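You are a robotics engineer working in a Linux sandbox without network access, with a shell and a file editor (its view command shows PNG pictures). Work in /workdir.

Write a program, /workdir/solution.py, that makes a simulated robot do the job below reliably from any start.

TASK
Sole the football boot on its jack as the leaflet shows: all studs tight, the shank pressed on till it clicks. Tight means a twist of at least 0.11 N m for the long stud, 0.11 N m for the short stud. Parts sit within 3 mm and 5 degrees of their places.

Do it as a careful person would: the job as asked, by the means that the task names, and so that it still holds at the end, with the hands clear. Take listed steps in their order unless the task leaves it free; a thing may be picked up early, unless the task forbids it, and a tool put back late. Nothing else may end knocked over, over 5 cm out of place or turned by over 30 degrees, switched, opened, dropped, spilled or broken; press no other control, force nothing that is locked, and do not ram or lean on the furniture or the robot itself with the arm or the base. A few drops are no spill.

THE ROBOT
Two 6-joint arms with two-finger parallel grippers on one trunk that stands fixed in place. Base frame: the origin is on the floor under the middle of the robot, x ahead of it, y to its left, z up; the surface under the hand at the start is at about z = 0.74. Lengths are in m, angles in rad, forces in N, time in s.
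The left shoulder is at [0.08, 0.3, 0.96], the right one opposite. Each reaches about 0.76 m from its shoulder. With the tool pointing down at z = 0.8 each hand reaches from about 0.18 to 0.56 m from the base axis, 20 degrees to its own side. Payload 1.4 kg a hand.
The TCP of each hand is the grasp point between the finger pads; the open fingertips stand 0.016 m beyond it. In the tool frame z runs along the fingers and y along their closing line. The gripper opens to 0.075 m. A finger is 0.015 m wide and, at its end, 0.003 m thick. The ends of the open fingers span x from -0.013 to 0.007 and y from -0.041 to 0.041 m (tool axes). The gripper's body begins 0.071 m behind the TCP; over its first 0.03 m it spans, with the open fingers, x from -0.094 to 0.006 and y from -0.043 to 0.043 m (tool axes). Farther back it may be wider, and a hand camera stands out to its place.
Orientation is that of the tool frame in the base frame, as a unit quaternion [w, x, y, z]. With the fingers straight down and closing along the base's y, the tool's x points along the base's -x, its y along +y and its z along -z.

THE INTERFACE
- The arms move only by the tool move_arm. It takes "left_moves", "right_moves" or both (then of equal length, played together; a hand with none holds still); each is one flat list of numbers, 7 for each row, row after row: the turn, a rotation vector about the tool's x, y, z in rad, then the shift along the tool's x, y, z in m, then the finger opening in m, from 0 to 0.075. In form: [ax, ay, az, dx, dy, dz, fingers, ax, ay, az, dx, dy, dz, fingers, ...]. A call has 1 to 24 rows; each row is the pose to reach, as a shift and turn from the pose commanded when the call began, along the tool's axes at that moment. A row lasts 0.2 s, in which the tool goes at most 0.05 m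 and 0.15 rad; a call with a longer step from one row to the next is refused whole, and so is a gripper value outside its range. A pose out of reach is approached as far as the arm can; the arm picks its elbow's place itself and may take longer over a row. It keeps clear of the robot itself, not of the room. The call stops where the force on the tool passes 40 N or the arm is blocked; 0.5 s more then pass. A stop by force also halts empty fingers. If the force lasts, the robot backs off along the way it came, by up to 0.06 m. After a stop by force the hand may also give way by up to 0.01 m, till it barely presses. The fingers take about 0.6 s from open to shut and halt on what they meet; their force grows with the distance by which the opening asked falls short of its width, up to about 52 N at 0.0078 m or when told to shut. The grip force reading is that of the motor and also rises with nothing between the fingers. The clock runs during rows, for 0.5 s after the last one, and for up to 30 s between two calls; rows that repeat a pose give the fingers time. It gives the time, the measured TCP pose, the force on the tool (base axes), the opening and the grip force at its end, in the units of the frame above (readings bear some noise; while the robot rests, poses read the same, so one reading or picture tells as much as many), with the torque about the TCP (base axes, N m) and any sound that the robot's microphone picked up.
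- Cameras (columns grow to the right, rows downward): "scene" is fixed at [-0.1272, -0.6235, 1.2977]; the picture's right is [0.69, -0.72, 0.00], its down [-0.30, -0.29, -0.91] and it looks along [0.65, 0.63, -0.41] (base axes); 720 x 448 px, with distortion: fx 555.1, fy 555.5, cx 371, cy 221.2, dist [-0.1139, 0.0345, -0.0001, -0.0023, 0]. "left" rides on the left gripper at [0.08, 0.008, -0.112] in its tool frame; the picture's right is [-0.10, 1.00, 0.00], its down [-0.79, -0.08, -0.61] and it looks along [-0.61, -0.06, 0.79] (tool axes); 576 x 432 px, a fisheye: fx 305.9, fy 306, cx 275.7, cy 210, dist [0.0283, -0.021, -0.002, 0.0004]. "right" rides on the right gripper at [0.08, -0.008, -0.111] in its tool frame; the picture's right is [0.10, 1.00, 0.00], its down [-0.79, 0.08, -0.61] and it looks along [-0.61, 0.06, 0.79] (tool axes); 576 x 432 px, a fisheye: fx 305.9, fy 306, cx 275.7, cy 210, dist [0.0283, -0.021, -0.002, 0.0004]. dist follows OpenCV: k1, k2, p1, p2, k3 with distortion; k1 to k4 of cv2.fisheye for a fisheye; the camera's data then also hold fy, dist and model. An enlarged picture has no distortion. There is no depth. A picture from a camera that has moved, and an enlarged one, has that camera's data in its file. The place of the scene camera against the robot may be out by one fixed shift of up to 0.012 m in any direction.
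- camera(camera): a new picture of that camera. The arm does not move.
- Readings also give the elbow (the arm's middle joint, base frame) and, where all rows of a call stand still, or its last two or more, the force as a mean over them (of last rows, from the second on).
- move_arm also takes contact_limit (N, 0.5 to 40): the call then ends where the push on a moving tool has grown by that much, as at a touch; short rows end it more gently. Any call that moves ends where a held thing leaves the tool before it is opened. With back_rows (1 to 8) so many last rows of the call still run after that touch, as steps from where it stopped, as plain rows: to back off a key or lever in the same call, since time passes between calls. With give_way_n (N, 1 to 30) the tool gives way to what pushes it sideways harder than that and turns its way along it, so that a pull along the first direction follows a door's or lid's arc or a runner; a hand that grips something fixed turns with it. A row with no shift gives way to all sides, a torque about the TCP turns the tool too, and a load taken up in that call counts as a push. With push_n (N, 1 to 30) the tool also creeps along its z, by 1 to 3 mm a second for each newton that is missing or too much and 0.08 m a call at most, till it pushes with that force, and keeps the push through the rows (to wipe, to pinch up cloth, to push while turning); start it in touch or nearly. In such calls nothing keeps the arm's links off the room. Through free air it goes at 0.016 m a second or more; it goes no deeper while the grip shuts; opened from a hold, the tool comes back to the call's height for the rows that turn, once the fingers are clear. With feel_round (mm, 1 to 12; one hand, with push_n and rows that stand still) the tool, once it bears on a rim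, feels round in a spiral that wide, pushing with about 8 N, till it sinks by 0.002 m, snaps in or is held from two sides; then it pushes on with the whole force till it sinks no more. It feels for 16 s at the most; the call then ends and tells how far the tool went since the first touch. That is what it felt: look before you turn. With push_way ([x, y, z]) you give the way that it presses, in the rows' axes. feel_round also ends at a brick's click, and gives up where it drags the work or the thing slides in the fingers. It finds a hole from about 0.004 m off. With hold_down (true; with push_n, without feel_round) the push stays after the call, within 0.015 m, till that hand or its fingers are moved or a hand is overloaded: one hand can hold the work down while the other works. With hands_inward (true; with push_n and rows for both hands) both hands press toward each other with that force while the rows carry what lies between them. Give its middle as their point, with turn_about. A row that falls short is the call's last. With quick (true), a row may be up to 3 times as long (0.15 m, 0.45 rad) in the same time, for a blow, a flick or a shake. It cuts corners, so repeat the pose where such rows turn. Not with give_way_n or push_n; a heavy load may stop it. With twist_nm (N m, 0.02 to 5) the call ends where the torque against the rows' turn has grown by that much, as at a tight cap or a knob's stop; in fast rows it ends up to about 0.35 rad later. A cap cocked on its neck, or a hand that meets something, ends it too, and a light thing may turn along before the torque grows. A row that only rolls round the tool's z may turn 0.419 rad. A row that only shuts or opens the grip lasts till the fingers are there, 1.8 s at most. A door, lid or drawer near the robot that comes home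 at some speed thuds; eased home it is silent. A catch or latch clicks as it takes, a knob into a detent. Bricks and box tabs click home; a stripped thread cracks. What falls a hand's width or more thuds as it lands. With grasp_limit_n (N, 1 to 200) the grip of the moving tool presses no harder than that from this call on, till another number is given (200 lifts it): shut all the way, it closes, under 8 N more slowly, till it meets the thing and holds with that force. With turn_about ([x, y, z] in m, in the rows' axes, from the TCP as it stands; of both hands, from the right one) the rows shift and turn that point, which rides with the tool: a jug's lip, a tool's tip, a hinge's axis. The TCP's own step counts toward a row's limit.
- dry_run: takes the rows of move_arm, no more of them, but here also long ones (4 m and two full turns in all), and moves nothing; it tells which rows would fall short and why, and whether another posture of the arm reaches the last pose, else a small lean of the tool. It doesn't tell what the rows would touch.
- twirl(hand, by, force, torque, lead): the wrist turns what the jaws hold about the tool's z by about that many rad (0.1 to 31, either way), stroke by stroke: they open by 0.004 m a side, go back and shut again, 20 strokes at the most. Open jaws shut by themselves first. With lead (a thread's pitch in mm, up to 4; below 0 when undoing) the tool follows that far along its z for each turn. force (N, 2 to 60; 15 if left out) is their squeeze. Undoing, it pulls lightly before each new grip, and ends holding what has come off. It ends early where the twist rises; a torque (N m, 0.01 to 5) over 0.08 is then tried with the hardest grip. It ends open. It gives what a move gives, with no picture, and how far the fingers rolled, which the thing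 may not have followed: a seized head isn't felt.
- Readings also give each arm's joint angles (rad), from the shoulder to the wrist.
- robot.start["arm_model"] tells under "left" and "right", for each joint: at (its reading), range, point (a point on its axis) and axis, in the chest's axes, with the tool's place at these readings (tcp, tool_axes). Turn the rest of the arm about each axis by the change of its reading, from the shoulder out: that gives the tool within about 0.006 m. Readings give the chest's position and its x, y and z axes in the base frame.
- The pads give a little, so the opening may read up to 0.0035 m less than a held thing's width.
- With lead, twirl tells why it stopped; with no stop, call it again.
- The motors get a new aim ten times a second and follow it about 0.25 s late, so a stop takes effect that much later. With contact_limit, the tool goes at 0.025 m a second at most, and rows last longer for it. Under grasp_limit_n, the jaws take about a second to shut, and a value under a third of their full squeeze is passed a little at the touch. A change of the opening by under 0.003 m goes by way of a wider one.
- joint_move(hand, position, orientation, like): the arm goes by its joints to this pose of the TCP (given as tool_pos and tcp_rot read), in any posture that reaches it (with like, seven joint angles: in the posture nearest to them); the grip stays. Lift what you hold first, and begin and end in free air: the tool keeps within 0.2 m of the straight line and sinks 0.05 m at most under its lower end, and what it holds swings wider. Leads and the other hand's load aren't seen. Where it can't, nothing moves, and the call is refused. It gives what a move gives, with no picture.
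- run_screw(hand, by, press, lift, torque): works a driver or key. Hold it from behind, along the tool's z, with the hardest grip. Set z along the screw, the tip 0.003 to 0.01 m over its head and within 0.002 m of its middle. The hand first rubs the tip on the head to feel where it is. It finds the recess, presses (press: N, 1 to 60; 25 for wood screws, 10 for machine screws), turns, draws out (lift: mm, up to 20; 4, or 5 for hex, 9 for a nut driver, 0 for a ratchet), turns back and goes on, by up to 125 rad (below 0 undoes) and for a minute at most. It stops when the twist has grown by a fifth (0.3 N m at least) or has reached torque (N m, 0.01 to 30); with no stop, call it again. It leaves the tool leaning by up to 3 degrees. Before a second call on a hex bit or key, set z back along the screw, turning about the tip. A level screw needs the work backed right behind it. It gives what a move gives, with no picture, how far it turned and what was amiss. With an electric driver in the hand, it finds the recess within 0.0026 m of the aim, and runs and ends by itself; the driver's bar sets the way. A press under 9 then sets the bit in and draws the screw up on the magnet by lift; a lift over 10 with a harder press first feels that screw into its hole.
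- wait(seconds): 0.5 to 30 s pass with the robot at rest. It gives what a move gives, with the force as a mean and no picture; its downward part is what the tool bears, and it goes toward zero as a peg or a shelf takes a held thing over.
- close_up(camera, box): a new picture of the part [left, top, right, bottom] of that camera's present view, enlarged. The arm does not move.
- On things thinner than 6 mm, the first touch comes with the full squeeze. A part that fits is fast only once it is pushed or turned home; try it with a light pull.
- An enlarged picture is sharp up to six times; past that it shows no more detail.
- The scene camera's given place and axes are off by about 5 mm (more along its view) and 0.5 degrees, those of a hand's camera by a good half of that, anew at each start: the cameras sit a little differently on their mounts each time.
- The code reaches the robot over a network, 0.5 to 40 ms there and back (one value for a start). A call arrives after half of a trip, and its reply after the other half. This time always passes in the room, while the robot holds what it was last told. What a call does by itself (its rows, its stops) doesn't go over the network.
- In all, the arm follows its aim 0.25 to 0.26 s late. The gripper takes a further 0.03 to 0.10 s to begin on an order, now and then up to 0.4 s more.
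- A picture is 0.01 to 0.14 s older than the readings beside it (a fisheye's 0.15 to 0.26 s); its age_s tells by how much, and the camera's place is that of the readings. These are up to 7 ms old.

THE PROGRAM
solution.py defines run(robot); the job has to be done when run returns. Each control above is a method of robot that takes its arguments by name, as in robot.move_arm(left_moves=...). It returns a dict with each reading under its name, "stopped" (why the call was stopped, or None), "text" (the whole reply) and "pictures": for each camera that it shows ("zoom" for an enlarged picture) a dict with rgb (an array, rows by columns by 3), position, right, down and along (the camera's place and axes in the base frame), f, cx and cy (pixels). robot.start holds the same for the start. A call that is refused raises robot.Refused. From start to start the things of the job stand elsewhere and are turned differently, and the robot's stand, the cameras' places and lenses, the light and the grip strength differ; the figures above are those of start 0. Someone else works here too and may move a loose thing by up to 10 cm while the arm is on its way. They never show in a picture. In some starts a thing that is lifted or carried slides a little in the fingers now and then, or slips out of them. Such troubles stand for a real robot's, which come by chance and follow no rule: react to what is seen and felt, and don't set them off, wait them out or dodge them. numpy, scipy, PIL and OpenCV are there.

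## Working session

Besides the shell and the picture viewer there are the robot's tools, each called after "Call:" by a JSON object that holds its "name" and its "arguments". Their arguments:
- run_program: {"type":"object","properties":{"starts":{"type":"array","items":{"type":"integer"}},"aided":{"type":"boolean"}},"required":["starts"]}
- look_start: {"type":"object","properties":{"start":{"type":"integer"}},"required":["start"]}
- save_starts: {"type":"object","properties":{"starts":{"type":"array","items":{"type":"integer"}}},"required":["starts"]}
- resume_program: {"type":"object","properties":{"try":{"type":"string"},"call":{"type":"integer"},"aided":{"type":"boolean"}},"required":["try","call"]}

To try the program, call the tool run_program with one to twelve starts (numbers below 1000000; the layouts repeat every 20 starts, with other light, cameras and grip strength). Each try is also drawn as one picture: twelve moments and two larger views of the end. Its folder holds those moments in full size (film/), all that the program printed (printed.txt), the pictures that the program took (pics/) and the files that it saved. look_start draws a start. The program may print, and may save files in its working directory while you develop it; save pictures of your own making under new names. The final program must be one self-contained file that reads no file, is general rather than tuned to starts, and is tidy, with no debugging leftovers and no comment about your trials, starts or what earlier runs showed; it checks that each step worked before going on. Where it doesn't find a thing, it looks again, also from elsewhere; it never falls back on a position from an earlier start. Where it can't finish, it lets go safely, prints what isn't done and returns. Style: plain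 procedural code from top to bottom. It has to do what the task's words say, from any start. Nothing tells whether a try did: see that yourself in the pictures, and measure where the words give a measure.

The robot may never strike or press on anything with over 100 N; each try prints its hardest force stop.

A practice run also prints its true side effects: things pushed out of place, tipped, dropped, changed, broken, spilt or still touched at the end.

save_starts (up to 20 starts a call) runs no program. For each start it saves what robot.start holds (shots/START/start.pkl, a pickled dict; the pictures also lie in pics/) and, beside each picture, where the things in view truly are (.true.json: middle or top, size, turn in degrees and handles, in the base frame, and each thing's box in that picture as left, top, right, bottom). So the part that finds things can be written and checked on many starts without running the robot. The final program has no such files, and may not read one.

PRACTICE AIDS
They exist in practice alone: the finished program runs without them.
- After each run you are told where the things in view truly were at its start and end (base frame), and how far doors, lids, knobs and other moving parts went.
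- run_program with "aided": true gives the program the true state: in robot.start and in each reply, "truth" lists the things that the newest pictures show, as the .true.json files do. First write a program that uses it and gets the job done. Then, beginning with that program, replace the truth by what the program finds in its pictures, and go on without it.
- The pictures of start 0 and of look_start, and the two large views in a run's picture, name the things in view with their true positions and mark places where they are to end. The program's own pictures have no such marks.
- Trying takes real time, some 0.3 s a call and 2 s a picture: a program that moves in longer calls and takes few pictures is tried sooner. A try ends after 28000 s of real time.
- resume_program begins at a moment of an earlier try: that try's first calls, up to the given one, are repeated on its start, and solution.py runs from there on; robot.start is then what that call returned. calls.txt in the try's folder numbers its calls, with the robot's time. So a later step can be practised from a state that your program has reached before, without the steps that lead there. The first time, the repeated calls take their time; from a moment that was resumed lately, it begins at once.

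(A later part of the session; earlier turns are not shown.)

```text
   miss [  8.5   5.  -43.2   4.6  29.2  -0.9]
  shank [1.8 2.8 9.7] yaw -0.7 tilt [-0.   0.9] 0.92 in hand [-0.3 -1.   0.7] [ 0.19 -0.32 -0.18]
   miss [ -2.9   1.9   0.4  -0.8 -14.7  10.6]
  shank [-0.6  0.5 14. ] yaw -0.1 tilt [0.  0.3] 0.91 in hand [-0.3 -1.1  0.8] [ 0.01 -0.35 -0.2 ]
   miss [-0.5 -0.6 -3.6 -0.7 -2.   2.1]
  shank [-1.   1.5  8. ] yaw 0.1 tilt [0.1 0. ] 0.91 in hand [-0.3 -1.2  0.8] [-0.   -0.34 -0.2 ]
   miss [-1.8 -0.9  2.3 -1.3 -0.6 -2.6]
  shank [ 1.1 -0.7  9.5] yaw 0.2 tilt [-0.1 -0. ] 0.9 in hand [-0.3 -1.   0.7] [ 0.07 -0.3  -0.11]
   miss [ 0.8  1.1  0.8  2.  -1.3 -1.8]
  shank [-0.7  0.1 10.9] yaw -0.0 tilt [-0.  -0.1] 0.89 in hand [-0.3 -1.1  0.8] [-0.01 -0.32 -0.14]
   miss [-0.1 -0.7 -0.6  0.1  1.1  0.4]
== checkpoint pegs call 604 t 1180.8 real 2826
l t=1186.3 err [-2.4  0.3 10.8] lag [  0  16  17 -30   6   5] F [2.5, -2.3, 7.0] T [0.1, 0.38, 0.04] w 0.0688 51.1 heard: snap
  pressed 3 True
  pegs [np.float64(1.0), np.float64(1.0), np.float64(0.0), np.float64(0.0), np.float64(0.0)]
== checkpoint doneshank call 612 t 1189.6 real 2854
The plate lies on the boot, all studs are tight, and the shank has clicked on.
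real time 2860

start 106: the program ran to its end; ended at 1172 s after 549 calls; force stops 0; side effects: none; picture: runs/040_start106/film.png
truly, at the start (base frame, m): sole plate middle [0.586, 0.422, 0.761], turned -8.0 degrees; long stud middle [0.451, -0.153, 0.76], turned -118.0 degrees; long stud middle [0.472, -0.221, 0.76], turned -118.0 degrees; short stud middle [0.474, -0.109, 0.758], turned -118.0 degrees; short stud middle [0.428, -0.197, 0.758], turned -118.0 degrees; short stud middle [0.519, -0.132, 0.758], turned -118.0 degrees; short stud middle [0.496, -0.176, 0.758], turned -118.0 degrees; shank middle [0.601, -0.221, 0.744], turned -83.0 degrees; stud holder middle [0.473, -0.165, 0.747], turned -118.0 degrees; football boot middle [0.538, 0.087, 0.833], turned -90.0 degrees; plate rest middle [0.583, 0.426, 0.747], turned -8.0 degrees; leaflet middle [0.812, -0.175, 0.873], turned -86.0 degrees
truly, at the end (base frame, m): sole plate middle [0.536, 0.086, 0.909], turned -91.0 degrees; long stud middle [0.561, 0.184, 0.915], turned -112.0 degrees; long stud middle [0.521, 0.185, 0.915], turned -113.0 degrees; short stud middle [0.556, -0.004, 0.913], turned -156.0 degrees; short stud middle [0.566, 0.052, 0.913], turned -119.0 degrees; short stud middle [0.508, -0.003, 0.913], turned -167.0 degrees; short stud middle [0.51, 0.053, 0.913], turned -129.0 degrees; shank middle [0.545, 0.116, 0.913], turned -90.0 degrees; stud holder middle [0.464, -0.161, 0.747], turned -120.0 degrees; football boot middle [0.537, 0.086, 0.833], turned -91.0 degrees; plate rest middle [0.583, 0.426, 0.747], turned -8.0 degrees
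5
   end 88 [-0.7 -0.5 -1.8  4.3 -1.2 -3.6] drift 0.8 elbow 0.885
   end 88 [-0.6  0.5  0.9 -0.2 -1.8  3.6] drift 1.0 elbow 0.92
 twists [0.07, 0.03, 0.06, 0.03, 0.08, 0.09, 0.09, 0.09, 0.06, 0.08, 0.08, 0.07, 0.07, 0.04, 0.08, 0.05, 0.08, 0.07, 0.05, 0.56, 0.45] turned 2184 range 88 -20 58.2
== checkpoint home5 call 496 t 1091.5 real 2568
== checkpoint doneshortstuds call 496 t 1091.5 real 2568
 locate shank_outline [ 599.5 -219.1  746.9] yaw 92.3 tilt [ 0.  -0.6] 0.86 1.0 0.0012392216299695591
 shank right [ 599.5 -219.1  746.9] yaw 92.3 tilt [ 0.  -0.6] [(-90, 0, 30), (-90, 0, 35), (-90, 0, 42), (0, -40, 30)]
   miss [  1.4  -1.1 -30.7  29.3  -3.5  24.7]
   miss [ 1.4 -2.2 -4.3 14.7  6.6 24.9]
   miss [ -0.1   1.2   2.3  -8.5   4.8 -13. ]
   miss [-0.2 -0.   0.8  5.3 -8.   7.7]
  down [-0.7  0.2 -0.6  4.6 -3.7  9.7]
  on closing [-0.2  0.5  0.5] [-0.08  0.2  -0.68] 0.0687
== checkpoint shankright call 510 t 1111.8 real 2611
 spot [380. 120. 748.] yaw -75.0 tilt [0. 0.] 0.858194294103589
 locate shank_outline [385.7 120.  747.4] yaw 109.2 tilt [-0.2 -1.6] 0.88 0.96 0.0021101550299892236
 shank left [385.7 120.  747.4] yaw 109.2 tilt [-0.2 -1.6] [(-90, 0, 30), (180, 0, 30), (180, 0, 35), (180, 0, 42)]
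   miss [  2.8  -6.7 -28.6 -11.4  -0.8   6. ]
   miss [-0.9  3.9 -5.6  4.4  2.4 -2.9]
   miss [ 0.3  0.1  0.3 -2.   4.1  6.1]
  down [-0.8  0.6 -0.2 -2.9  6.4  7.8]
  on closing [-0.8  0.3  0. ] [-0.01 -0.18  0.16] 0.0689
== checkpoint shankleft call 531 t 1146.5 real 2675
  shank [-2.8 -2.  37.2] yaw 0.2 tilt [-0.8  1.3] 0.92 in hand [-0.2 -1.1  0. ] [-0.08 -0.08  0.11]
   miss [  1.9  -2.5 -27.   14.3 -23.1  -3.1]
  shank [ 0.7 -1.9  9.2] yaw -0.8 tilt [-0.1  1. ] 0.91 in hand [-0.2 -1.2  0.1] [-0.24 -0.18 -0.13]
   miss [  1.7   0.7   1.1   1.3 -16.6  11.2]
  shank [-0.4 -1.1  9.7] yaw -0.3 tilt [0.1 0.3] 0.91 in hand [-0.2 -1.2  0.1] [-0.28 -0.15 -0.05]
   miss [ 1.  -0.3  0.7 -1.4 -5.4  4.3]
  shank [-0.2  0.7 11.1] yaw 0.1 tilt [-0.1  0.1] 0.91 in hand [-0.2 -1.1  0. ] [-0.36 -0.14 -0.06]
   miss [-0.6 -0.2 -0.9  1.4 -1.1 -1.1]
== checkpoint pegs call 540 t 1158.3 real 2709
l t=1162.6 err [-1.  -0.5  4.6] lag [  0   0  20 -24   6   1] F [1.8, -2.9, 4.0] T [0.37, 0.16, 0.14] w 0.0689 58.0 heard: snap
  pressed 2 True
  pegs [np.float64(0.96), np.float64(1.0), np.float64(0.0), np.float64(0.0), np.float64(0.0)]
== checkpoint doneshank call 547 t 1165.7 real 2733
The plate lies on the boot, all studs are tight, and the shank has clicked on.
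real time 2740

start 107: the program ran to its end; ended at 1203 s after 575 calls; force stops 0; side effects: none; picture: runs/040_start107/film.png
truly, at the start (base frame, m): sole plate middle [0.554, 0.419, 0.761], turned 7.0 degrees; long stud middle [0.445, -0.18, 0.76], turned -118.0 degrees; long stud middle [0.466, -0.248, 0.76], turned -118.0 degrees; short stud middle [0.468, -0.136, 0.758], turned -118.0 degrees; short stud middle [0.422, -0.224, 0.758], turned -118.0 degrees; short stud middle [0.513, -0.159, 0.758], turned -118.0 degrees; short stud middle [0.489, -0.204, 0.758], turned -118.0 degrees; shank middle [0.599, -0.195, 0.744], turned -96.0 degrees; stud holder middle [0.467, -0.192, 0.747], turned -118.0 degrees; plate rest middle [0.551, 0.421, 0.747], turned 7.0 degrees; football boot middle [0.538, 0.087, 0.833], turned -90.0 degrees; leaflet middle [0.792, -0.142, 0.873], turned -96.0 degrees
truly, at the end (base frame, m): sole plate middle [0.537, 0.087, 0.909], turned -90.0 degrees; long stud middle [0.561, 0.185, 0.915], turned -100.0 degrees; long stud middle [0.521, 0.185, 0.915], turned -76.0 degrees; short stud middle [0.566, 0.053, 0.913], turned -128.0 degrees; short stud middle [0.508, -0.003, 0.913], turned -89.0 degrees; short stud middle [0.556, -0.003, 0.913], turned -111.0 degrees; short stud middle [0.51, 0.053, 0.913], turned -110.0 degrees; shank middle [0.545, 0.117, 0.913], turned -90.0 degrees; stud holder middle [0.459, -0.19, 0.747], turned -117.0 degrees; plate rest middle [0.551, 0.421, 0.747], turned 7.0 degrees; football boot middle [0.537, 0.087, 0.833], turned -91.0 degrees
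67
   end 87 [ 0.3 -1.9 -1.4 -3.2  1.8 -3.1] drift 2.4 elbow 0.848
   end 87 [ 1.2  1.1  2.2  2.3 -3.   2.6] drift 2.5 elbow 0.871
   end 87 [-3.6  0.7  0.7 -3.9 -2.8  3.1] drift 1.5 elbow 0.855
   end -21 [-1.   0.9  1.  -0.2 -2.4 -4.5] drift 1.6 elbow 0.916
   end 87 [-0.8  0.9 -1.3  5.9  2.9 -0.8] drift 1.4 elbow 0.871
 twists [0.04, 0.06, 0.1, 0.05, 0.05, 0.03, 0.09, 0.09, 0.1, 0.1, 0.07, 0.1, 0.08, 0.03, 0.02, 0.05, 0.09, 0.06, 0.08, 0.57, 0.5] turned 2184 range 87 -21 45.8
== checkpoint home5 call 526 t 1128.3 real 2576
== checkpoint doneshortstuds call 526 t 1128.3 real 2576
 locate shank_outline [ 600.2 -198.   747.7] yaw 83.2 tilt [ 0.4 -0.3] 0.83 1.0 0.001237833690905581
 shank right [ 600.2 -198.   747.7] yaw 83.2 tilt [ 0.4 -0.3] [(-90, 0, 30), (-90, 0, 35), (0, -30, 30), (-90, 0, 42)]
   miss [ -1.   -0.3 -33.  -15.7   3.1 -28.7]
   miss [-0.8  0.9 -6.4 -7.3  7.4 15.5]
   miss [-0.  -0.1  0.4  3.9 -3.9 -2.9]
  down [ 0.3  0.8  1.1  5.6 -6.5 -2.5]
  on closing [-0.9 -0.5  0.2] [-0.4   0.2  -0.04] 0.0688
== checkpoint shankright call 538 t 1145.1 real 2610
 spot [380. 120. 748.] yaw -75.0 tilt [0. 0.] 0.8596590074074811
 locate shank_outline [380.8 120.7 744.6] yaw 107.2 tilt [ 0.5 -1.3] 0.9 1.0 0.0021079327965767853
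 shank left [380.8 120.7 744.6] yaw 107.2 tilt [ 0.5 -1.3] [(-90, 0, 30), (180, 0, 30), (180, 10, 30), (180, 0, 35)]
   miss [  3.1  -2.8 -28.6 -15.1  25.2  -0.2]
   miss [-0.3  2.7 -5.5  6.9  3.3 14.7]
   miss [ 0.3 -0.2 -0.8  0.1  2.4 -6.1]
  down [-0.1 -0.2  1.1 -1.4  2.2 -8.5]
  on closing [0.1 0.3 0. ] [-0.17 -0.41  0.36] 0.069
== checkpoint shankleft call 559 t 1180.4 real 2671
  shank [ 2.6 -3.1 39.7] yaw -0.1 tilt [ 0.  -0.4] 0.96 in hand [-0.1 -0.6  1.4] [ 0.24  0.31 -0.27]
   miss [  2.5   3.  -29.4  -0.7   6.5   1.2]
  shank [-0.1 -0.8  8.3] yaw -0.5 tilt [-0.1  1. ] 0.92 in hand [-0.1 -0.9  1.5] [ 0.19  0.2  -0.6 ]
   miss [  0.5  -0.1   2.    0.2 -17.6   6.3]
  shank [-0.6 -0.1 10.7] yaw -0.3 tilt [-0.2  0.3] 0.91 in hand [-0.1 -0.9  1.5] [-0.07  0.18 -0.53]
   miss [ 0.  -0.6 -0.4  3.8 -1.1  4.8]
== checkpoint pegs call 566 t 1189.2 real 2694
l t=1193.5 err [-0.6 -1.8  4.2] lag [ -2  -4  25 -24   5  -1] F [2.3, -2.1, 4.4] T [0.23, 0.17, 0.14] w 0.069 60.2 heard: snap
  pressed 2 True
  pegs [np.float64(1.0), np.float64(1.0), np.float64(0.0), np.float64(0.0), np.float64(0.0)]
== checkpoint doneshank call 573 t 1196.8 real 2714
The plate lies on the boot, all studs are tight, and the shank has clicked on.
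real time 2720

start 108: the program ran to its end; ended at 1207 s after 584 calls; force stops 0; side effects: none; picture: runs/040_start108/film.png
truly, at the start (base frame, m): sole plate middle [0.659, 0.344, 0.761], turned -14.0 degrees; long stud middle [0.449, -0.215, 0.76], turned -113.0 degrees; long stud middle [0.475, -0.28, 0.76], turned -113.0 degrees; short stud middle [0.468, -0.169, 0.758], turned -113.0 degrees; short stud middle [0.429, -0.261, 0.758], turned -113.0 degrees; short stud middle [0.514, -0.188, 0.758], turned -113.0 degrees; short stud middle [0.495, -0.234, 0.758], turned -113.0 degrees; shank middle [0.605, -0.177, 0.744], turned -88.0 degrees; stud holder middle [0.472, -0.225, 0.747], turned -113.0 degrees; football boot middle [0.538, 0.087, 0.833], turned -90.0 degrees; plate rest middle [0.656, 0.347, 0.747], turned -14.0 degrees; leaflet middle [0.763, -0.297, 0.873], turned -96.0 degrees
truly, at the end (base frame, m): sole plate middle [0.538, 0.087, 0.909], turned -91.0 degrees; long stud middle [0.561, 0.184, 0.915], turned -99.0 degrees; long stud middle [0.521, 0.185, 0.915], turned -56.0 degrees; short stud middle [0.566, 0.052, 0.913], turned -118.0 degrees; short stud middle [0.508, -0.003, 0.913], turned -86.0 degrees; short stud middle [0.556, -0.003, 0.913], turned -113.0 degrees; short stud middle [0.51, 0.053, 0.913], turned -100.0 degrees; shank middle [0.546, 0.117, 0.913], turned -90.0 degrees; stud holder middle [0.463, -0.223, 0.747], turned -114.0 degrees; football boot middle [0.537, 0.086, 0.833], turned -91.0 degrees; plate rest middle [0.656, 0.347, 0.747], turned -14.0 degrees; leaflet middle [0.763, -0.297, 0.873], turned -96.0 degrees
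 right [ 615.8 -170.6  758.6] yaw 92.0 tilt [-1.8  0.9] [(-90, 0, 30), (-90, 0, 35), (-90, 0, 42), (0, -40, 35)]
   miss [ -6.2  -3.9 -35.    9.  -25.4   1.6]
   miss [ -1.9   0.2  -3.3 -10.1   9.1   0.2]
   miss [-0.1 -1.3  0.1  5.3  2.6 13. ]
   miss [-0.4 -1.4 -2.7  2.9  2.2  0.2]
   miss [-1.1 -0.1 -1.7 -4.2  0.7 -1.7]
   miss [ 0.3 -0.2  0.3  3.6  2.7  4.9]
  down [ 0.6  1.   1.7  3.1 -1.2  6.8]
  on closing [-0.9  0.6 -0.4] [-0.35  0.17 -0.29] 0.0685
== checkpoint shankright call 539 t 1138.4 real 2606
 spot [380. 120. 748.] yaw -75.0 tilt [0. 0.] 0.8589767138337976
 locate shank_outline [382.5 105.8 745.9] yaw 104.5 tilt [-0.4 -1.2] 0.91 0.98 0.002244237503186862
 shank left [382.5 105.8 745.9] yaw 104.5 tilt [-0.4 -1.2] [(-90, 0, 30), (180, 10, 30), (180, 10, 35), (180, 0, 30)]
   miss [  5.4  -4.3 -28.9 -19.7  24.9   7.2]
   miss [-3.3  1.5 -5.5  2.6 17.3 -0.6]
   miss [-0.6  0.7 -0.3 -3.7 -2.3 -5.6]
  down [ 0.2  0.7  1.6 -5.4 -4.5 -6.2]
  on closing [-0.8 -0.5 -0.6] [-0.56 -0.43  0.53] 0.0686
== checkpoint shankleft call 559 t 1171.0 real 2665
  shank [-4.  -6.1 37.2] yaw -0.2 tilt [-0.3  0. ] 0.92 in hand [-0.1  0.4  1.5] [ 0.49 -0.15 -0.32]
   miss [  5.6  -3.8 -27.1   4.5  -0.1   2.7]
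  shank [ 6.5  2.1 10.9] yaw -2.0 tilt [-1.  -1.6] 0.84 in hand [-0.3 -0.4  2.2] [ 2.28 -1.57 -2.36]
   miss [-2.4  6.5 -0.1  4.2 12.1 17.7]
  shank [-0.2  1.4 13.1] yaw -0.2 tilt [0.  1.3] 0.89 in hand [-0.2  0.4  1.5] [ 0.3  -0.59 -1.18]
   miss [ -1.6  -0.2  -2.9  -0.4 -19.3   2.7]
  shank [ 0.  -2.5 13.9] yaw -0.9 tilt [-0.7 -2.7] 0.85 in hand [-0.3 -0.8  2.6] [ 3.72 -1.3  -2.  ]
   miss [ 2.2 -0.1 -3.2 11.6 22.4 16.1]
  shank [0.8 0.9 8.3] yaw 0.8 tilt [0.3 1.1] 0.91 in hand [-0.3  0.4  1.5] [ 0.53 -0.61 -1.26]
   miss [ -1.    0.8   2.   -4.9 -18.5 -14. ]
  shank [-1.1  0.4 11. ] yaw 0.5 tilt [0.5 0.9] 0.9 in hand [-0.2  0.4  1.4] [ 0.25 -0.52 -1.02]
   miss [ -0.5  -1.1  -0.8  -6.6 -11.7  -3.6]
  shank [ 0.3 -1.6 11.9] yaw -0.7 tilt [-0.6 -2.9] 0.84 in hand [-0.2 -0.7  2.4] [ 3.66 -1.36 -2.1 ]
   miss [ 0.5  0.3 -0.6 -2.8 -4.5 -2.7]
== checkpoint pegs call 574 t 1192.0 real 2721
l t=1197.8 err [-1.  -0.5  9.5] lag [ -3  11  18 -23  -4   2] F [0.4, -0.8, 3.2] T [0.03, 0.23, 0.0] w 0.0686 58.1 heard: snap
  pressed 3 True
  pegs [np.float64(1.0), np.float64(1.0), np.float64(0.0), np.float64(0.0), np.float64(0.0)]
== checkpoint doneshank call 582 t 1201.0 real 2745
The plate lies on the boot, all studs are tight, and the shank has clicked on.
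real time 2752

start 109: the program ran to its end; ended at 1261 s after 597 calls; force stops 0; side effects: none; picture: runs/040_start109/film.png
truly, at the start (base frame, m): sole plate middle [0.616, 0.42, 0.761], turned -9.0 degrees; long stud middle [0.446, -0.205, 0.76], turned -83.0 degrees; long stud middle [0.502, -0.248, 0.76], turned -83.0 degrees; short stud middle [0.44, -0.155, 0.758], turned -83.0 degrees; short stud middle [0.452, -0.254, 0.758], turned -83.0 degrees; short stud middle [0.49, -0.149, 0.758], turned -83.0 degrees; short stud middle [0.496, -0.199, 0.758], turned -83.0 degrees; shank middle [0.573, -0.165, 0.744], turned -91.0 degrees; stud holder middle [0.471, -0.202, 0.747], turned -83.0 degrees; football boot middle [0.538, 0.087, 0.833], turned -90.0 degrees; plate rest middle [0.614, 0.423, 0.747], turned -9.0 degrees; leaflet middle [0.742, -0.144, 0.873], turned -90.0 degrees
truly, at the end (base frame, m): sole plate middle [0.538, 0.087, 0.909], turned -91.0 degrees; long stud middle [0.561, 0.185, 0.915], turned -69.0 degrees; long stud middle [0.521, 0.185, 0.915], turned -53.0 degrees; short stud middle [0.566, 0.052, 0.913], turned -73.0 degrees; short stud middle [0.508, -0.003, 0.913], turned -55.0 degrees; short stud middle [0.556, -0.003, 0.913], turned -113.0 degrees; short stud middle [0.51, 0.053, 0.913], turned -86.0 degrees; shank middle [0.546, 0.117, 0.913], turned -91.0 degrees; stud holder middle [0.464, -0.199, 0.747], turned -84.0 degrees; football boot middle [0.537, 0.086, 0.833], turned -91.0 degrees; plate rest middle [0.614, 0.423, 0.747], turned -9.0 degrees; leaflet middle [0.742, -0.144, 0.873], turned -90.0 degrees
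nd 88 [ 0.2 -1.1  0.2 -0.1 -0.9 -5.4] drift 2.3 elbow 0.82
   end 88 [-3.6  2.2  0.1  0.2  1.5  7.7] drift 2.0 elbow 0.848
   end -20 [-1.3  2.   1.5  8.8 -9.5  5.9] drift 2.3 elbow 0.892
   end 88 [-1.3 -1.3  0.8  2.5 -3.7 -3.2] drift 1.9 elbow 0.833
 twists [0.05, 0.08, 0.03, 0.08, 0.06, 0.06, 0.05, 0.05, 0.05, 0.09, 0.12, 0.08, 0.1, 0.07, 0.09, 0.09, 0.11, 0.05, 0.05, 0.64, 0.34] turned 2184 range 88 -20 52.1
== checkpoint home5 call 544 t 1181.3 real 2676
== checkpoint doneshortstuds call 544 t 1181.3 real 2676
 locate shank_outline [ 574.3 -167.1  749.4] yaw 87.1 tilt [-0.6  1.4] 0.82 1.0 0.001399189827044648
 shank right [ 574.3 -167.1  749.4] yaw 87.1 tilt [-0.6  1.4] [(-90, 0, 30), (-90, 0, 35), (0, -30, 30), (0, -30, 35)]
   miss [  2.2   3.3 -33.2  16.8  14.2  -2.8]
   miss [-2.2  4.4 -3.1 10.7 -0.6 11.7]
   miss [-1.3 -0.4 -5.  -3.4  7.7 -1.4]
   miss [ 0.4  0.4 -0.1 -3.  -5.8 -1.3]
  down [-0.4 -0.4  0.1 -4.8 -1.4 -1.8]
  on closing [ 0.6 -0.9  0.9] [-0.33 -0.3   0.31] 0.0688
== checkpoint shankright call 558 t 1201.5 real 2713
 spot [380. 120. 748.] yaw -75.0 tilt [0. 0.] 0.8596590074074811
 locate shank_outline [384.8 108.3 752.1] yaw 108.2 tilt [-0.7 -0.5] 0.91 0.95 0.0021542340640738
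 shank left [384.8 108.3 752.1] yaw 108.2 tilt [-0.7 -0.5] [(-90, 0, 30), (180, 0, 30), (180, 0, 35), (180, 0, 42)]
   miss [  1.7   0.4 -35.3 -19.3   0.8   1. ]
   miss [ -5.    1.8  -6.3 -10.4  16.6 -12. ]
   miss [-0.6 -1.4 -4.   0.3  1.6 -1.3]
   miss [ 0.5  0.1 -0.4  5.6  0.2 12.3]
  down [ 0.9  0.4  1.3  5.6  0.2 12.3]
  on closing [-0.2 -0.8 -0. ] [-0.22  0.14 -0.13] 0.0687
== checkpoint shankleft call 581 t 1238.7 real 2773
  shank [ 4.9  1.  53.6] yaw 0.3 tilt [-0.3 -1. ] 0.95 in hand [-0.1  1.5  1.6] [0.34 0.12 0.43]
   miss [  0.1   4.5 -43.3   5.1  17.1  -5.9]
  shank [0.5 0.  7. ] yaw 0.3 tilt [0.2 0.7] 0.92 in hand [-0.1  1.5  1.6] [0.29 0.07 0.35]
   miss [ -0.2   0.6   3.2  -4.7 -12.5  -5.7]
  shank [ 0.2 -1.6 11.3] yaw 3.5 tilt [ 2.6 -2.9] 0.79 in hand [0.1 0.3 2.6] [3.12 2.64 4.18]
   miss [ 0.4 -0.1  0.   0.6  2.9  5.2]
== checkpoint pegs call 588 t 1247.6 real 2795
l t=1251.9 err [-0.7 -1.   7.8] lag [ -3  10  12 -15  -2   1] F [2.6, -1.9, 3.7] T [0.32, 0.32, 0.2] w 0.0687 52.0 heard: snap
  pressed 2 True
  pegs [np.float64(1.0), np.float64(1.0), np.float64(0.0), np.float64(0.0), np.float64(0.0)]
== checkpoint doneshank call 595 t 1255.3 real 2817
The plate lies on the boot, all studs are tight, and the shank has clicked on.
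real time 2823

start 110: the program ran to its end; ended at 1167 s after 598 calls; force stops 0; side effects: none; picture: runs/040_start110/film.png
truly, at the start (base frame, m): sole plate middle [0.592, 0.406, 0.761], turned -31.0 degrees; long stud middle [0.484, -0.163, 0.76], turned -104.0 degrees; long stud middle [0.521, -0.223, 0.76], turned -104.0 degrees; short stud middle [0.495, -0.114, 0.758], turned -104.0 degrees; short stud middle [0.472, -0.212, 0.758], turned -104.0 degrees; short stud middle [0.544, -0.126, 0.758], turned -104.0 degrees; short stud middle [0.532, -0.175, 0.758], turned -104.0 degrees; shank middle [0.606, -0.135, 0.744], turned -91.0 degrees; stud holder middle [0.508, -0.169, 0.747], turned -104.0 degrees; football boot middle [0.538, 0.087, 0.833], turned -90.0 degrees; plate rest middle [0.59, 0.41, 0.747], turned -31.0 degrees; leaflet middle [0.758, -0.114, 0.873], turned -87.0 degrees
truly, at the end (base frame, m): sole plate middle [0.538, 0.087, 0.909], turned -91.0 degrees; long stud middle [0.561, 0.185, 0.915], turned -75.0 degrees; long stud middle [0.521, 0.185, 0.915], turned -72.0 degrees; short stud middle [0.566, 0.053, 0.913], turned -120.0 degrees; short stud middle [0.556, -0.003, 0.913], turned -67.0 degrees; short stud middle [0.508, -0.003, 0.913], turned -144.0 degrees; short stud middle [0.51, 0.053, 0.913], turned -103.0 degrees; shank middle [0.546, 0.117, 0.913], turned -90.0 degrees; stud holder middle [0.498, -0.167, 0.747], turned -104.0 degrees; football boot middle [0.537, 0.087, 0.833], turned -91.0 degrees; plate rest middle [0.59, 0.41, 0.747], turned -31.0 degrees
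lbow 0.93
   end 87 [ 1.8 -0.5  1.3  2.  -2.7 -1.2] drift 3.6 elbow 0.941
   end 87 [ 0.1  0.2 -1.3  1.9  5.4 -0.1] drift 4.2 elbow 0.925
   end 87 [-3.4  0.6 -0.1  1.8 -1.3  1.1] drift 1.6 elbow 0.918
   end 87 [-0.1  0.8  2.3  1.3 -0.4  5.6] drift 1.3 elbow 0.969
 twists [0.03, 0.04, 0.07, 0.08, 0.07, 0.07, 0.04, 0.08, 0.09, 0.05, 0.05, 0.1, 0.08, 0.01, 0.04, 0.06, 0.09, 0.07, 0.06, 0.2, 0.39, 0.36] turned 2208 range 87 -21 39.9
== checkpoint home5 call 547 t 1091.5 real 2520
== checkpoint doneshortstuds call 547 t 1091.5 real 2520
 locate shank_outline [ 606.4 -134.8  746.3] yaw 93.4 tilt [-0.   1.3] 0.8 1.0 0.0017629932933066745
 shank right [ 606.4 -134.8  746.3] yaw 93.4 tilt [-0.   1.3] [(-90, 0, 30), (-90, 0, 35), (-90, 0, 42), (0, -40, 35)]
   miss [  2.    3.3 -23.  -24.2  -6.6 -22.2]
   miss [-3.3  1.1 -5.4  0.9 23.   8.6]
   miss [-0.4  0.5 -1.4  1.3  0.2 -8.5]
  down [ 0.   0.6  1.6  1.4 -1.8 -8.5]
  on closing [-0.5 -0.8 -0.3] [-0.25 -0.25  0.52] 0.0688
== checkpoint shankright call 559 t 1108.2 real 2556
 spot [380. 120. 748.] yaw -75.0 tilt [0. 0.] 0.8588768059628024
 locate shank_outline [382.3 110.9 754. ] yaw 105.5 tilt [-0.5  1.2] 0.86 1.0 0.002127691153208439
 shank left [382.3 110.9 754. ] yaw 105.5 tilt [-0.5  1.2] [(-90, 0, 30), (180, 10, 30), (180, 0, 30), (180, 10, 35)]
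   miss [  6.   -4.  -33.6 -57.2 -19.9 -20.8]
   miss [-1.4  5.6 -5.  12.8 17.   6.7]
   miss [ -0.    2.2  -5.   -2.1  -1.7 -10.3]
   miss [ 0.2 -0.3 -0.6  1.5  0.1 -0.6]
  down [-0.7 -1.1  1.6 -0.4 -0.1 -1.1]
  on closing [ 1.   0.1 -0. ] [ 0.12 -0.44  0.67] 0.0689
== checkpoint shankleft call 582 t 1144.7 real 2619
  shank [ -0.3 -11.3  43.1] yaw -0.6 tilt [-0.   1.8] 0.91 in hand [-0.2 -1.4  1.9] [ 0.03  0.   -0.21]
   miss [ 11.8  -1.8 -32.6   1.2 -29.9  11.7]
  shank [ 1.2 -0.3 10.1] yaw -0.4 tilt [0.4 1.2] 0.91 in hand [-0.2 -1.4  1.9] [-0.12  0.05 -0.14]
   miss [  0.1   1.2   0.1  -6.2 -19.5   8.3]
  shank [ 0.  -0.8  9.9] yaw 0.3 tilt [0.3 0. ] 0.91 in hand [-0.2 -1.5  2. ] [-0.1   0.26  0.26]
   miss [ 0.7  0.   0.5 -0.7 -0.6  0.8]
== checkpoint pegs call 589 t 1153.8 real 2647
l t=1158.0 err [-4.6  0.4  5. ] lag [ -5  17  -7 -15  -9  -6] F [2.3, -2.7, 3.9] T [0.14, 0.2, 0.03] w 0.0689 50.2 heard: snap
  pressed 2 True
  pegs [np.float64(1.0), np.float64(1.0), np.float64(0.0), np.float64(0.0), np.float64(0.0)]
== checkpoint doneshank call 596 t 1160.8 real 2668
The plate lies on the boot, all studs are tight, and the shank has clicked on.
real time 2675

start 111: the program ran to its end; ended at 1113 s after 557 calls; force stops 0; side effects: none; picture: runs/040_start111/film.png
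truly, at the start (base frame, m): sole plate middle [0.453, 0.35, 0.761], turned 15.0 degrees; long stud middle [0.409, -0.172, 0.76], turned -77.0 degrees; long stud middle [0.469, -0.21, 0.76], turned -77.0 degrees; short stud middle [0.398, -0.123, 0.758], turned -77.0 degrees; short stud middle [0.421, -0.221, 0.758], turned -77.0 degrees; short stud middle [0.447, -0.112, 0.758], turned -77.0 degrees; short stud middle [0.458, -0.161, 0.758], turned -77.0 degrees; shank middle [0.583, -0.165, 0.744], turned -59.0 degrees; plate rest middle [0.45, 0.352, 0.747], turned 15.0 degrees; stud holder middle [0.434, -0.167, 0.747], turned -77.0 degrees; football boot middle [0.538, 0.087, 0.833], turned -90.0 degrees; leaflet middle [0.776, -0.165, 0.873], turned -98.0 degrees
truly, at the end (base frame, m): sole plate middle [0.538, 0.086, 0.909], turned -91.0 degrees; long stud middle [0.56, 0.185, 0.915], turned -54.0 degrees; long stud middle [0.521, 0.185, 0.915], turned -55.0 degrees; short stud middle [0.566, 0.053, 0.913], turned -47.0 degrees; short stud middle [0.508, -0.003, 0.913], turned -48.0 degrees; short stud middle [0.511, 0.053, 0.913], turned -87.0 degrees; short stud middle [0.556, -0.003, 0.913], turned -67.0 degrees; shank middle [0.546, 0.116, 0.913], turned 90.0 degrees; plate rest middle [0.45, 0.351, 0.747], turned 15.0 degrees; stud holder middle [0.426, -0.162, 0.747], turned -77.0 degrees; football boot middle [0.537, 0.087, 0.833], turned -91.0 degrees
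al 2377
== checkpoint doneshortstuds call 489 t 1013.0 real 2377
 locate shank_outline [ 584.7 -162.   750.8] yaw 118.5 tilt [-1.3 -0.9] 0.83 1.0 0.0014030124156476273
 shank right [ 584.7 -162.   750.8] yaw 118.5 tilt [-1.3 -0.9] [(-90, 0, 30), (-90, 0, 35), (-90, 0, 42), (180, 40, 30)]
   miss [ -1.1  -1.6 -32.1  23.9   2.2  23.6]
   miss [ -1.8   2.1  -3.9 -20.9  20.3 -10.6]
   miss [-0.  -0.1  0.8 10.2 -4.  10.3]
  down [-0.4 -0.5  0.5 10.2 -4.  10.3]
  on closing [ 0.2  0.1 -0.3] [-0.03  0.37 -0.74] 0.0687
== checkpoint shankright call 501 t 1029.6 real 2409
 spot [380. 120. 748.] yaw -75.0 tilt [0. 0.] 0.8599505889238429
 locate shank_outline [383.9 108.5 751.8] yaw 113.9 tilt [-0.7 -0. ] 0.86 1.0 0.0021015903872415383
 shank left [383.9 108.5 751.8] yaw 113.9 tilt [-0.7 -0. ] [(180, 0, 30), (180, 0, 35), (180, 0, 42), (180, 0, 48)]
   miss [ -1.8   5.1 -40.9  -5.2  59.1 -23.4]
   miss [ -1.9  -0.4 -13.7  -9.6  -5.9   7.9]
   miss [  2.5  -0.3   0.8 -21.8  13.4   1.9]
  on closing [ 0.   1.8 -0. ] [-0.85 -0.06 -0.56] 0.0206
== checkpoint shankleft call 521 t 1061.1 real 2461
 spot [380. 120. 748.] yaw 15.0 tilt [0. 0.] 0.7938409535725498
 locate shank_outline [383.8 120.6 751.4] yaw 14.8 tilt [1.6 1. ] 0.75 1.0 0.002069016044014385
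 shank left [383.8 120.6 751.4] yaw 14.8 tilt [1.6 1. ] [(-90, 0, 30), (0, -10, 30), (0, 0, 30), (0, -10, 35)]
   miss [ -4.1   1.2 -29.4  -9.1   2.3  -9. ]
   miss [-0.2  3.1 -8.  12.6  0.4 13.2]
   miss [-0.1 -0.9  1.2  2.  -0.2 -4.6]
  down [ 0.3 -2.1  0.3  0.9  0.6 -6.5]
  on closing [0.3 0.6 0.2] [-0.33  0.29 -0.12] 0.0689
== checkpoint shankleft call 541 t 1090.4 real 2513
  shank [-1.1 -3.9 38.5] yaw -0.9 tilt [-0.2  0.5] 0.91 in hand [-0.3  1.8  0.4] [ 0.48 -0.37 -0.69]
   miss [  3.9  -2.1 -28.1   3.   -7.3  15.5]
  shank [-2.2  2.8  9.1] yaw -1.0 tilt [-0.3  1.3] 0.9 in hand [-0.4  1.5  0.6] [ 0.26 -0.65 -1.37]
   miss [ -3.1  -2.3   1.3   2.7 -21.   12.1]
  shank [ 0.  -0.1 11.2] yaw 0.1 tilt [-0.2  0.2] 0.9 in hand [-0.3  1.4  0.6] [ 0.24 -0.6  -1.15]
   miss [ 0.1 -0.1 -1.   4.3 -2.4 -0.8]
== checkpoint pegs call 548 t 1100.4 real 2541
l t=1104.5 err [1.4 2.1 3.5] lag [  3  -3  18 -16  -5  -4] F [1.6, -1.7, 1.4] T [0.29, 0.16, 0.09] w 0.0689 58.5 heard: snap
  pressed 2 True
  pegs [np.float64(1.0), np.float64(1.0), np.float64(0.0), np.float64(0.0), np.float64(0.0)]
== checkpoint doneshank call 555 t 1107.5 real 2562
The plate lies on the boot, all studs are tight, and the shank has clicked on.
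real time 2569
```

```bash
cd /workdir; for d in runs/040*; do echo "== $d"; grep -h "SNAG\|pull\|slipped\|stopped\|pop\|left the tool\|thud\|crack" $d/printed.txt | cut -c1-230; grep -h twists $d/printed.txt | sed -E 's/.*, ([-0-9.]+, [-0-9.]+, [-0-9.]+)\] turned/\1 turned/' | cut -c1-50 | tr '\n' '|'; echo; done
```

```text
== runs/040_start100
l t=29.2 err [-0.9  0.8 -5.3] lag [ 3 -9 -2 -2  4  2] F [-0.6, 0.1, 0.5] T [-0.02, -0.01, 0.03] w 0.0001 40.2 heard: thud stopped in row 6 (left hand): the held thing left the tool; the commanded pose is now the measured one
a part has slipped out of the left hand
l t=559.0 err [ 3.  -6.3  9.4] lag [ -52   98 -167  204 -232 -334] F [3.4, -0.9, 2.5] T [-0.01, 0.07, -0.05] w 0.0097 0.0 stopped in row 15 (left hand): the held thing left the tool; the commanded pose is now the measured one
  pull [ -2.8  -3.2  25.3 -13.5  12.5  -4.5]
r t=1088.2 err [11.1 -4.9  6.6] lag [ 19  47 -77 106   9  89] F [5.9, 5.5, 2.4] T [0.03, 0.1, 0.0] w 0.0132 0.1 stopped in row 17 (right hand): the held thing left the tool; the commanded pose is now the measured one
r t=1130.7 err [ 26.  -91.9  47.4] lag [ 206  240 -190  -20  154  278] F [4.1, 3.7, 0.4] T [0.02, 0.06, 0.0] w 0.0 39.9 stopped in row 16 (right hand): the held thing left the tool; the commanded pose is now the measured one
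a part has slipped out of the right hand
0.08, 0.44, 0.38 turned 2184 range 41 -67 40.8|0.07, 0.48, 0.36 turned 2184 range 40 -68 41.2|0.2, 0.47, 0.43 turned 2248 range 18 -70 41.6|0.21, 0.33, 0.43 turned 2176 range 76 0 51.8|0.07, 0.27, 0.48 turned 2208 range 58 2 51.7|0.07, 0.55, 0.37 turned 2128 range 85 -19 38.4|
== runs/040_start101
0.09, 0.4, 0.39 turned 2184 range 41 -67 59.6|0.07, 0.4, 0.33 turned 2184 range 40 -68 45.2|0.08, 0.55, 0.61 turned 2184 range 15 -65 59.1|0.09, 0.48, 0.3 turned 2184 range 74 2 45.5|0.1, 0.54, 0.32 turned 2200 range 65 -3 46.5|0.07, 0.47, 0.33 turned 2184 range 88 -20 48.3|
== runs/040_start102
0.1, 0.42, 0.33 turned 2184 range 40 -68 46.3|0.05, 0.36, 0.29 turned 2184 range 40 -68 45.6|0.17, 0.51, 0.39 turned 2232 range 22 -74 45.6|0.08, 0.31, 0.54 turned 2184 range 74 2 56.8|0.07, 0.49, 0.21 turned 2200 range 65 -3 44.0|0.06, 0.46, 0.47 turned 2184 range 87 -21 43.7|
== runs/040_start103
l t=29.3 err [-0.9 -1.1 -2.6] lag [-4 -2 -5  1 -6 -4] F [1.1, 0.3, 0.6] T [0.0, 0.0, 0.06] w 0.0 41.9 heard: thud stopped in row 6 (left hand): the held thing left the tool; the commanded pose is now the measured one
a part has slipped out of the left hand
0.12, 0.4, 0.36 turned 2184 range 41 -67 47.7|0.1, 0.44, 0.33 turned 2184 range 40 -68 45.7|0.09, 0.29, 0.48 turned 2208 range 16 -68 58.1|0.09, 0.48, 0.39 turned 2184 range 74 2 45.8|0.07, 0.39, 0.37 turned 2184 range 67 -5 45.8|0.09, 0.29, 0.6 turned 2184 range 88 -20 58.4|
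== runs/040_start104
  pull [ -5.5  -3.7  19.  -23.   28.2  -0.5]
  pull [ -4.2  -3.6  20.8 -21.1  28.1   0.9]
0.08, 0.56, 0.36 turned 2184 range 40 -68 50.5|0.06, 0.56, 0.31 turned 2184 range 39 -69 31.3|0.14, 0.56, 0.42 turned 2224 range 24 -76 51.0|0.06, 0.33, 0.41 turned 2184 range 78 -2 51.3|0.1, 0.51, 0.44 turned 2200 range 65 -3 51.4|0.08, 0.45, 0.24 turned 2184 range 87 -21 50.5|
== runs/040_start105
  pull [-1.8 -2.5 31.  -8.4  4.1 -5. ]
r t=746.5 err [-1.2  1.5 11.3] lag [ -2  32 -22  19   9  23] F [1.7, 2.7, 1.9] T [-0.09, 0.04, -0.04] w 0.0094 0.2 stopped in row 14 (right hand): the held thing left the tool; the commanded pose is now the measured one
r t=1085.1 err [-1.6 -1.9  7.9] lag [  43  118 -186  206  205  342] F [-2.2, -1.1, 0.0] T [-0.02, -0.03, -0.05] w 0.013 0.1 stopped in row 17 (right hand): the held thing left the tool; the commanded pose is now the measured one
r t=1104.7 err [-2.9  1.1  5. ] lag [ -5  27 -31  21   2  16] F [1.4, 1.1, 0.9] T [-0.01, 0.05, -0.04] w 0.0105 0.3 stopped in row 10 (right hand): the held thing left the tool; the commanded pose is now the measured one
0.05, 0.37, 0.32 turned 2184 range 40 -68 40.5|0.21, 0.36, 0.27 turned 2208 range 40 -68 38.3|0.14, 0.39, 0.43 turned 2224 range 23 -77 40.7|0.13, 0.35, 0.34 turned 2176 range 76 0 40.2|0.06, 0.23, 0.28 turned 2232 range 67 -5 39.5|0.47, 0.1, 0.32 turned 2232 range 88 -20 38.6|
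== runs/040_start106
 SNAGGED
0.03, 0.63, 0.45 turned 2184 range 38 -64 57.9|0.07, 0.58, 0.43 turned 2184 range 40 -68 58.0|0.12, 0.33, 0.5 turned 2224 range 18 -70 58.2|0.19, 0.45, 0.47 turned 2228 range 77 1 58.0|0.1, 0.4, 0.33 turned 2184 range 71 -9 58.0|0.05, 0.56, 0.45 turned 2184 range 88 -20 58.2|
== runs/040_start107
  pull [ -4.2  -3.6  22.6 -20.3  25.1  -0.2]
0.08, 0.57, 0.46 turned 2184 range 41 -67 47.8|0.09, 0.33, 0.66 turned 2184 range 40 -68 58.6|0.11, 0.44, 0.46 turned 2208 range 16 -68 48.5|0.06, 0.31, 0.46 turned 2184 range 74 2 59.8|0.09, 0.49, 0.52 turned 2184 range 67 -5 46.5|0.08, 0.57, 0.5 turned 2184 range 87 -21 45.8|
== runs/040_start108
0.09, 0.63, 0.35 turned 2184 range 41 -67 57.9|0.02, 0.36, 0.41 turned 2184 range 40 -68 57.9|0.09, 0.35, 0.28 turned 2208 range 16 -68 58.2|0.21, 0.38, 0.52 turned 2160 range 82 -6 57.6|0.07, 0.49, 0.34 turned 2184 range 72 -8 58.0|0.06, 0.68, 0.36 turned 2184 range 88 -20 57.8|
== runs/040_start109
  pull [ -3.3  -2.6  23.1 -15.4  19.4  -0.7]
  pull [-2.9 -0.3 17.8 -4.2 25.  -0.7]
r t=820.1 err [-2.8  0.4 12.1] lag [ -4  18  11 -19   2  11] F [0.1, 0.2, 0.7] T [-0.02, -0.03, 0.01] w 0.0108 0.0 stopped in row 14 (right hand): the held thing left the tool; the commanded pose is now the measured one
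0.07, 0.48, 0.5 turned 2184 range 41 -67 51.7|0.07, 0.45, 0.37 turned 2184 range 40 -68 51.9|0.1, 0.28, 0.43 turned 2140 range 20 -72 51.5|0.11, 0.42, 0.39 turned 2176 range 76 0 51.8|0.06, 0.37, 0.57 turned 2184 range 67 -5 51.2|0.05, 0.64, 0.34 turned 2184 range 88 -20 52.1|
== runs/040_start110
l t=563.0 err [ 4.1 -8.1  9.2] lag [ -23   82 -139  177  -77 -178] F [5.4, -1.8, 3.4] T [-0.03, 0.03, -0.02] w 0.0096 0.1 stopped in row 16 (left hand): the held thing left the tool; the commanded pose is now the measured one
 SNAGGED
0.05, 0.4, 0.33 turned 2184 range 41 -67 38.0|0.04, 0.39, 0.32 turned 2184 range 40 -68 41.1|0.03, 0.34, 0.49 turned 2160 range 22 -74 49.9|0.11, 0.29, 0.55 turned 2224 range 79 -3 48.7|0.45, 0.19, 0.35 turned 2268 range 65 -3 37.7|0.2, 0.39, 0.36 turned 2208 range 87 -21 39.9|
== runs/040_start111
l t=350.6 err [-2.5 -2.3 -0.7] lag [ -52  109 -184  241 -214 -378] F [3.8, -0.1, 1.3] T [0.14, -0.12, -0.19] w 0.0162 34.8 stopped in row 17 (left hand): the held thing left the tool; the commanded pose is now the measured one
r t=859.0 err [-1.4  1.6  8.9] lag [ -4  42 -54  46   4  26] F [3.8, 3.8, 2.4] T [-0.07, 0.01, -0.03] w 0.0111 0.4 stopped in row 14 (right hand): the held thing left the tool; the commanded pose is now the measured one
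0.1, 0.26, 0.58 turned 2184 range 41 -67 57.2|0.14, 0.56, 0.49 turned 2208 range 40 -68 43.7|0.09, 0.26, 0.46 turned 2140 range 20 -72 58.3|0.19, 0.25, 0.45 turned 2228 range 76 0 52.6|0.16, 0.5, 0.32 turned 2176 range 69 -7 36.5|0.08, 0.43, 0.29 turned 2184 range 88 -20 36.7|
```

```bash
cd /workdir; grep -n -B14 -A3 "slipped out of the right" runs/040_start100/printed.txt | cut -c1-200; grep -n -B8 -A12 "slipped out of the left" runs/040_start103/printed.txt | cut -c1-200; grep -n -B6 -A8 SNAG runs/040_start106/printed.txt runs/040_start110/printed.txt | cut -c14-220
```

```text
194-== checkpoint doneshortstuds call 535 t 1101.4 real 2565
195- locate shank_outline [ 591.4 -115.2  738.8] yaw 123.6 tilt [2.4 2.4] 0.85 0.99 0.001410065246143784
196- shank right [ 591.4 -115.2  738.8] yaw 123.6 tilt [2.4 2.4] [(-90, 0, 30), (-90, 0, 35), (-90, 0, 42), (-90, 0, 48)]
197-   miss [ 12.8   3.1 -21.8 -12.1 -19.1   1.4]
198-   miss [ -2.1  -5.2  -8.3  -1.5  13.1 -20.3]
199-   miss [-0.4 -1.9 -5.4 -1.2  2.1 -5.5]
200-   miss [ 0.9  3.4  2.9 -1.3 -8.2 -1.9]
201-   miss [-1.  -1.9 -2.5  3.6  9.6  5.7]
202-   miss [ 1.   0.6  1.5  3.8 -5.   4.3]
203-  down [-0.1  0.3 -0.4  2.8 -3.2  6.2]
204-  on closing [-0.3 -0.3 -0. ] [ 0.12 -0.22  0.28] 0.0687
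205-== checkpoint shankright call 553 t 1126.4 real 2616
206- spot [380. 120. 748.] yaw -75.0 tilt [0. 0.] 0.8596590074074811
207-r t=1130.7 err [ 26.  -91.9  47.4] lag [ 206  240 -190  -20  154  278] F [4.1, 3.7, 0.4] T [0.02, 0.06, 0.0] w 0.0 39.9 stopped in row 16 (right hand): the held thing left the tool; the commanded 
208:a part has slipped out of the right hand
209- locate shank_outline [ 453.9 -103.8  762. ] yaw 119.6 tilt [0.7 1.7] 0.75 1.0 0.0018206084128496083
210- shank right [ 453.9 -103.8  762. ] yaw 119.6 tilt [0.7 1.7] [(-90, 0, 30), (-90, 0, 35), (-90, 0, 42), (-90, 0, 48)]
211-   miss [ -24.4  -19.   -37.2  -16.4   27.  -110.5]
4-== checkpoint seen call 15 t 11.7 real 55
5- locate plate_outline [417.9 369.  760.5] yaw -30.8 tilt [ 1.5 -2.5] 0.45 1.0 0.0008735496672940145
6-   miss [  1.5  -5.5 -49.8  -0.7  -3.3   8.6]
7-   miss [  1.8  -1.3 -11.   -0.5  -1.6   6. ]
8-   miss [-0.8 -0.7 -0.3 -1.1  4.8  0.1]
9-  on closing [0.4 0.9 0.6] [ 0.22  0.   -0.23] 0.0568
10-== checkpoint plateheld call 26 t 26.8 real 99
11-l t=29.3 err [-0.9 -1.1 -2.6] lag [-4 -2 -5  1 -6 -4] F [1.1, 0.3, 0.6] T [0.0, 0.0, 0.06] w 0.0 41.9 heard: thud stopped in row 6 (left hand): the held thing left the tool; the commanded pose is n
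12:a part has slipped out of the left hand
13- plate on boot [ -2.1   6.4 -12.3] [1.72 1.6  1.46] 0.32
14- locate plate_outline [445.5 173.2 885.5] yaw 143.9 tilt [8.2 8.5] 0.35 0.19 0.0023077137824203107
15- locate plate_outline [416.2 370.  756. ] yaw -40.4 tilt [ 2.  -2.3] 0.84 1.0 0.0004125246134188259
16-   miss [  6.7  -1.6 -42.1   7.4 -23.5  11. ]
17-   miss [ -3.7  -4.8 -16.   -0.1  15.2   0.8]
18-   miss [  0.4  -0.2 -11.2  -2.8   1.8  -0.6]
19-   miss [ 0.4  0.2  0.   1.  -0.2  6.9]
20-  on closing [ 0.1 -0.4  0.4] [ 0.14 -0.15  0.07] 0.0568
21-== checkpoint plateheld call 42 t 47.9 real 158
22- plate on boot [-9.5  7.6 39.8] [-0.07  1.93  0.22] 0.91
23-   miss [ -7.   -8.  -32.6 -33.6  -0.8  -4.5]
24- plate on boot [2.8 0.1 5.7] [-0.04  0.03 -0.6 ] 0.93
t106/printed.txt-39-   end -67 [-0.3  2.7  0.2  6.6 30.6 -5.8] drift 0.0 elbow 1.166
t106/printed.txt-40-   end 41 [ 1.3  0.9  2.   5.  -4.6  0.2] drift 0.1 elbow 1.143
t106/printed.txt-41-   end 41 [-0.2 -1.1 -1.6  0.9  2.6 -2.6] drift 0.4 elbow 1.141
t106/printed.txt-42-   end 41 [-1.4  0.9  2.5  1.5  6.7  0.4] drift 0.3 elbow 1.136
t106/printed.txt-43-   end 41 [-0.8  0.9 -0.9  1.1 -0.2  2.2] drift 0.3 elbow 1.126
t106/printed.txt-44-l t=215.2 err [ 1.5 11.9 -2.9] lag [  160 -1050  1898 -2114   753  2211] F [0.5, 0.2, -0.3] T [0.0, -0.02, 0.01] w 0.038 0.1 left hand out of reach, approached as far as the arm can: row 
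t106/printed.txt:45: SNAGGED
t106/printed.txt-46-   miss [ -2.5  -1.5 -28.6   0.2 -10.7  11.5]
t106/printed.txt-47-   miss [ 1.   2.7 -8.7 -7.4 -8.3 -8.1]
t106/printed.txt-48-   miss [ 0.  -0.7 -5.2 -0.7  2.4 -0. ]
t106/printed.txt-49-   miss [ 0.6  1.1  1.7 -0.3  1.4  1.9]
t106/printed.txt-50-   end 38 [  2.3  -1.3   1.9  12.1 -34.5  11.4] drift 0.0 elbow 1.159
t106/printed.txt-51-   end -64 [1.1 0.7 0.5 7.8 3.1 2.3] drift 0.0 elbow 1.161
t106/printed.txt-52-   end 38 [  0.2  -1.7   1.1   1.5 -10.2  -2.2] drift 0.5 elbow 1.173
t106/printed.txt-53- twists [0.1, 0.07, 0.05, 0.07, 0.08, 0.07, 0.05, 0.06, 0.04, 0.06, 0.09, 0.07, 0.06, 0.06, 0.07, 0.08, 0.1, 0.07, 0.03, 0.63, 0.45] turned 2184 range 38 -64 57.9

t110/printed.txt-131-   end 82 [-0.5  0.1 -2.  -5.2  0.2 -2.1] drift 0.5 elbow 0.757
t110/printed.txt-132-   end 82 [ 1.2  0.5  0.3  3.8 -3.6  2.2] drift 0.9 elbow 0.757
t110/printed.txt-133-   end 82 [ 1.6 -0.9  0.3  4.1  1.  -6.2] drift 1.7 elbow 0.747
t110/printed.txt-134-   end 82 [-0.1 -1.3 -1.7 -9.7  3.8 -0.3] drift 2.1 elbow 0.761
t110/printed.txt-135-   end 82 [-2.4  0.7 -0.8 -2.7  3.4  5.7] drift 0.8 elbow 0.747
t110/printed.txt-136-r t=734.8 err [-17.8   6.7   7.8] lag [ -151 -2190  4391 -3091  -742 -1721] F [4.0, 4.6, 1.6] T [-0.04, 0.08, -0.03] w 0.038 0.1 right hand out of reach, approached as far as the arm can
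t110/printed.txt:137: SNAGGED
t110/printed.txt-138-r t=736.4 err [ -5.5   0.3 -16.5] lag [   -8   562 -1204   647    -4    -7] F [-1.6, -1.2, -0.1] T [0.03, -0.02, -0.01] w 0.038 0.1 right hand out of reach, approached as far as the arm 
t110/printed.txt-139-   miss [  1.8  -3.1  -1.6  18.3 -15.7  19.5]
t110/printed.txt-140-r t=737.2 err [-2.9  0.7 -9.5] lag [  -6 -201  374 -214  -11  -26] F [-2.3, -2.2, 0.7] T [-0.01, -0.03, -0.03] w 0.038 0.1 right hand out of reach, approached as far as the arm can: row 
t110/printed.txt-141-r t=737.9 err [  1.1   0.3 -30.5] lag [    2  1710 -3610  1913     3     3] F [1.1, 0.5, -0.4] T [0.01, -0.09, 0.02] w 0.038 0.1 right hand out of reach, approached as far as the arm can
t110/printed.txt-142-   miss [  0.6  -5.3 -15.5   5.2  -5.2  17.6]
t110/printed.txt-143-   miss [  3.8   4.4  -2.4  23.  -13.6   3.7]
t110/printed.txt-144-   miss [ -0.1  -0.1 -11.   -1.2  -1.4   4.7]
t110/printed.txt-145-   miss [ 0.1  0.7  0.3  0.9 -2.7 -4.6]
```

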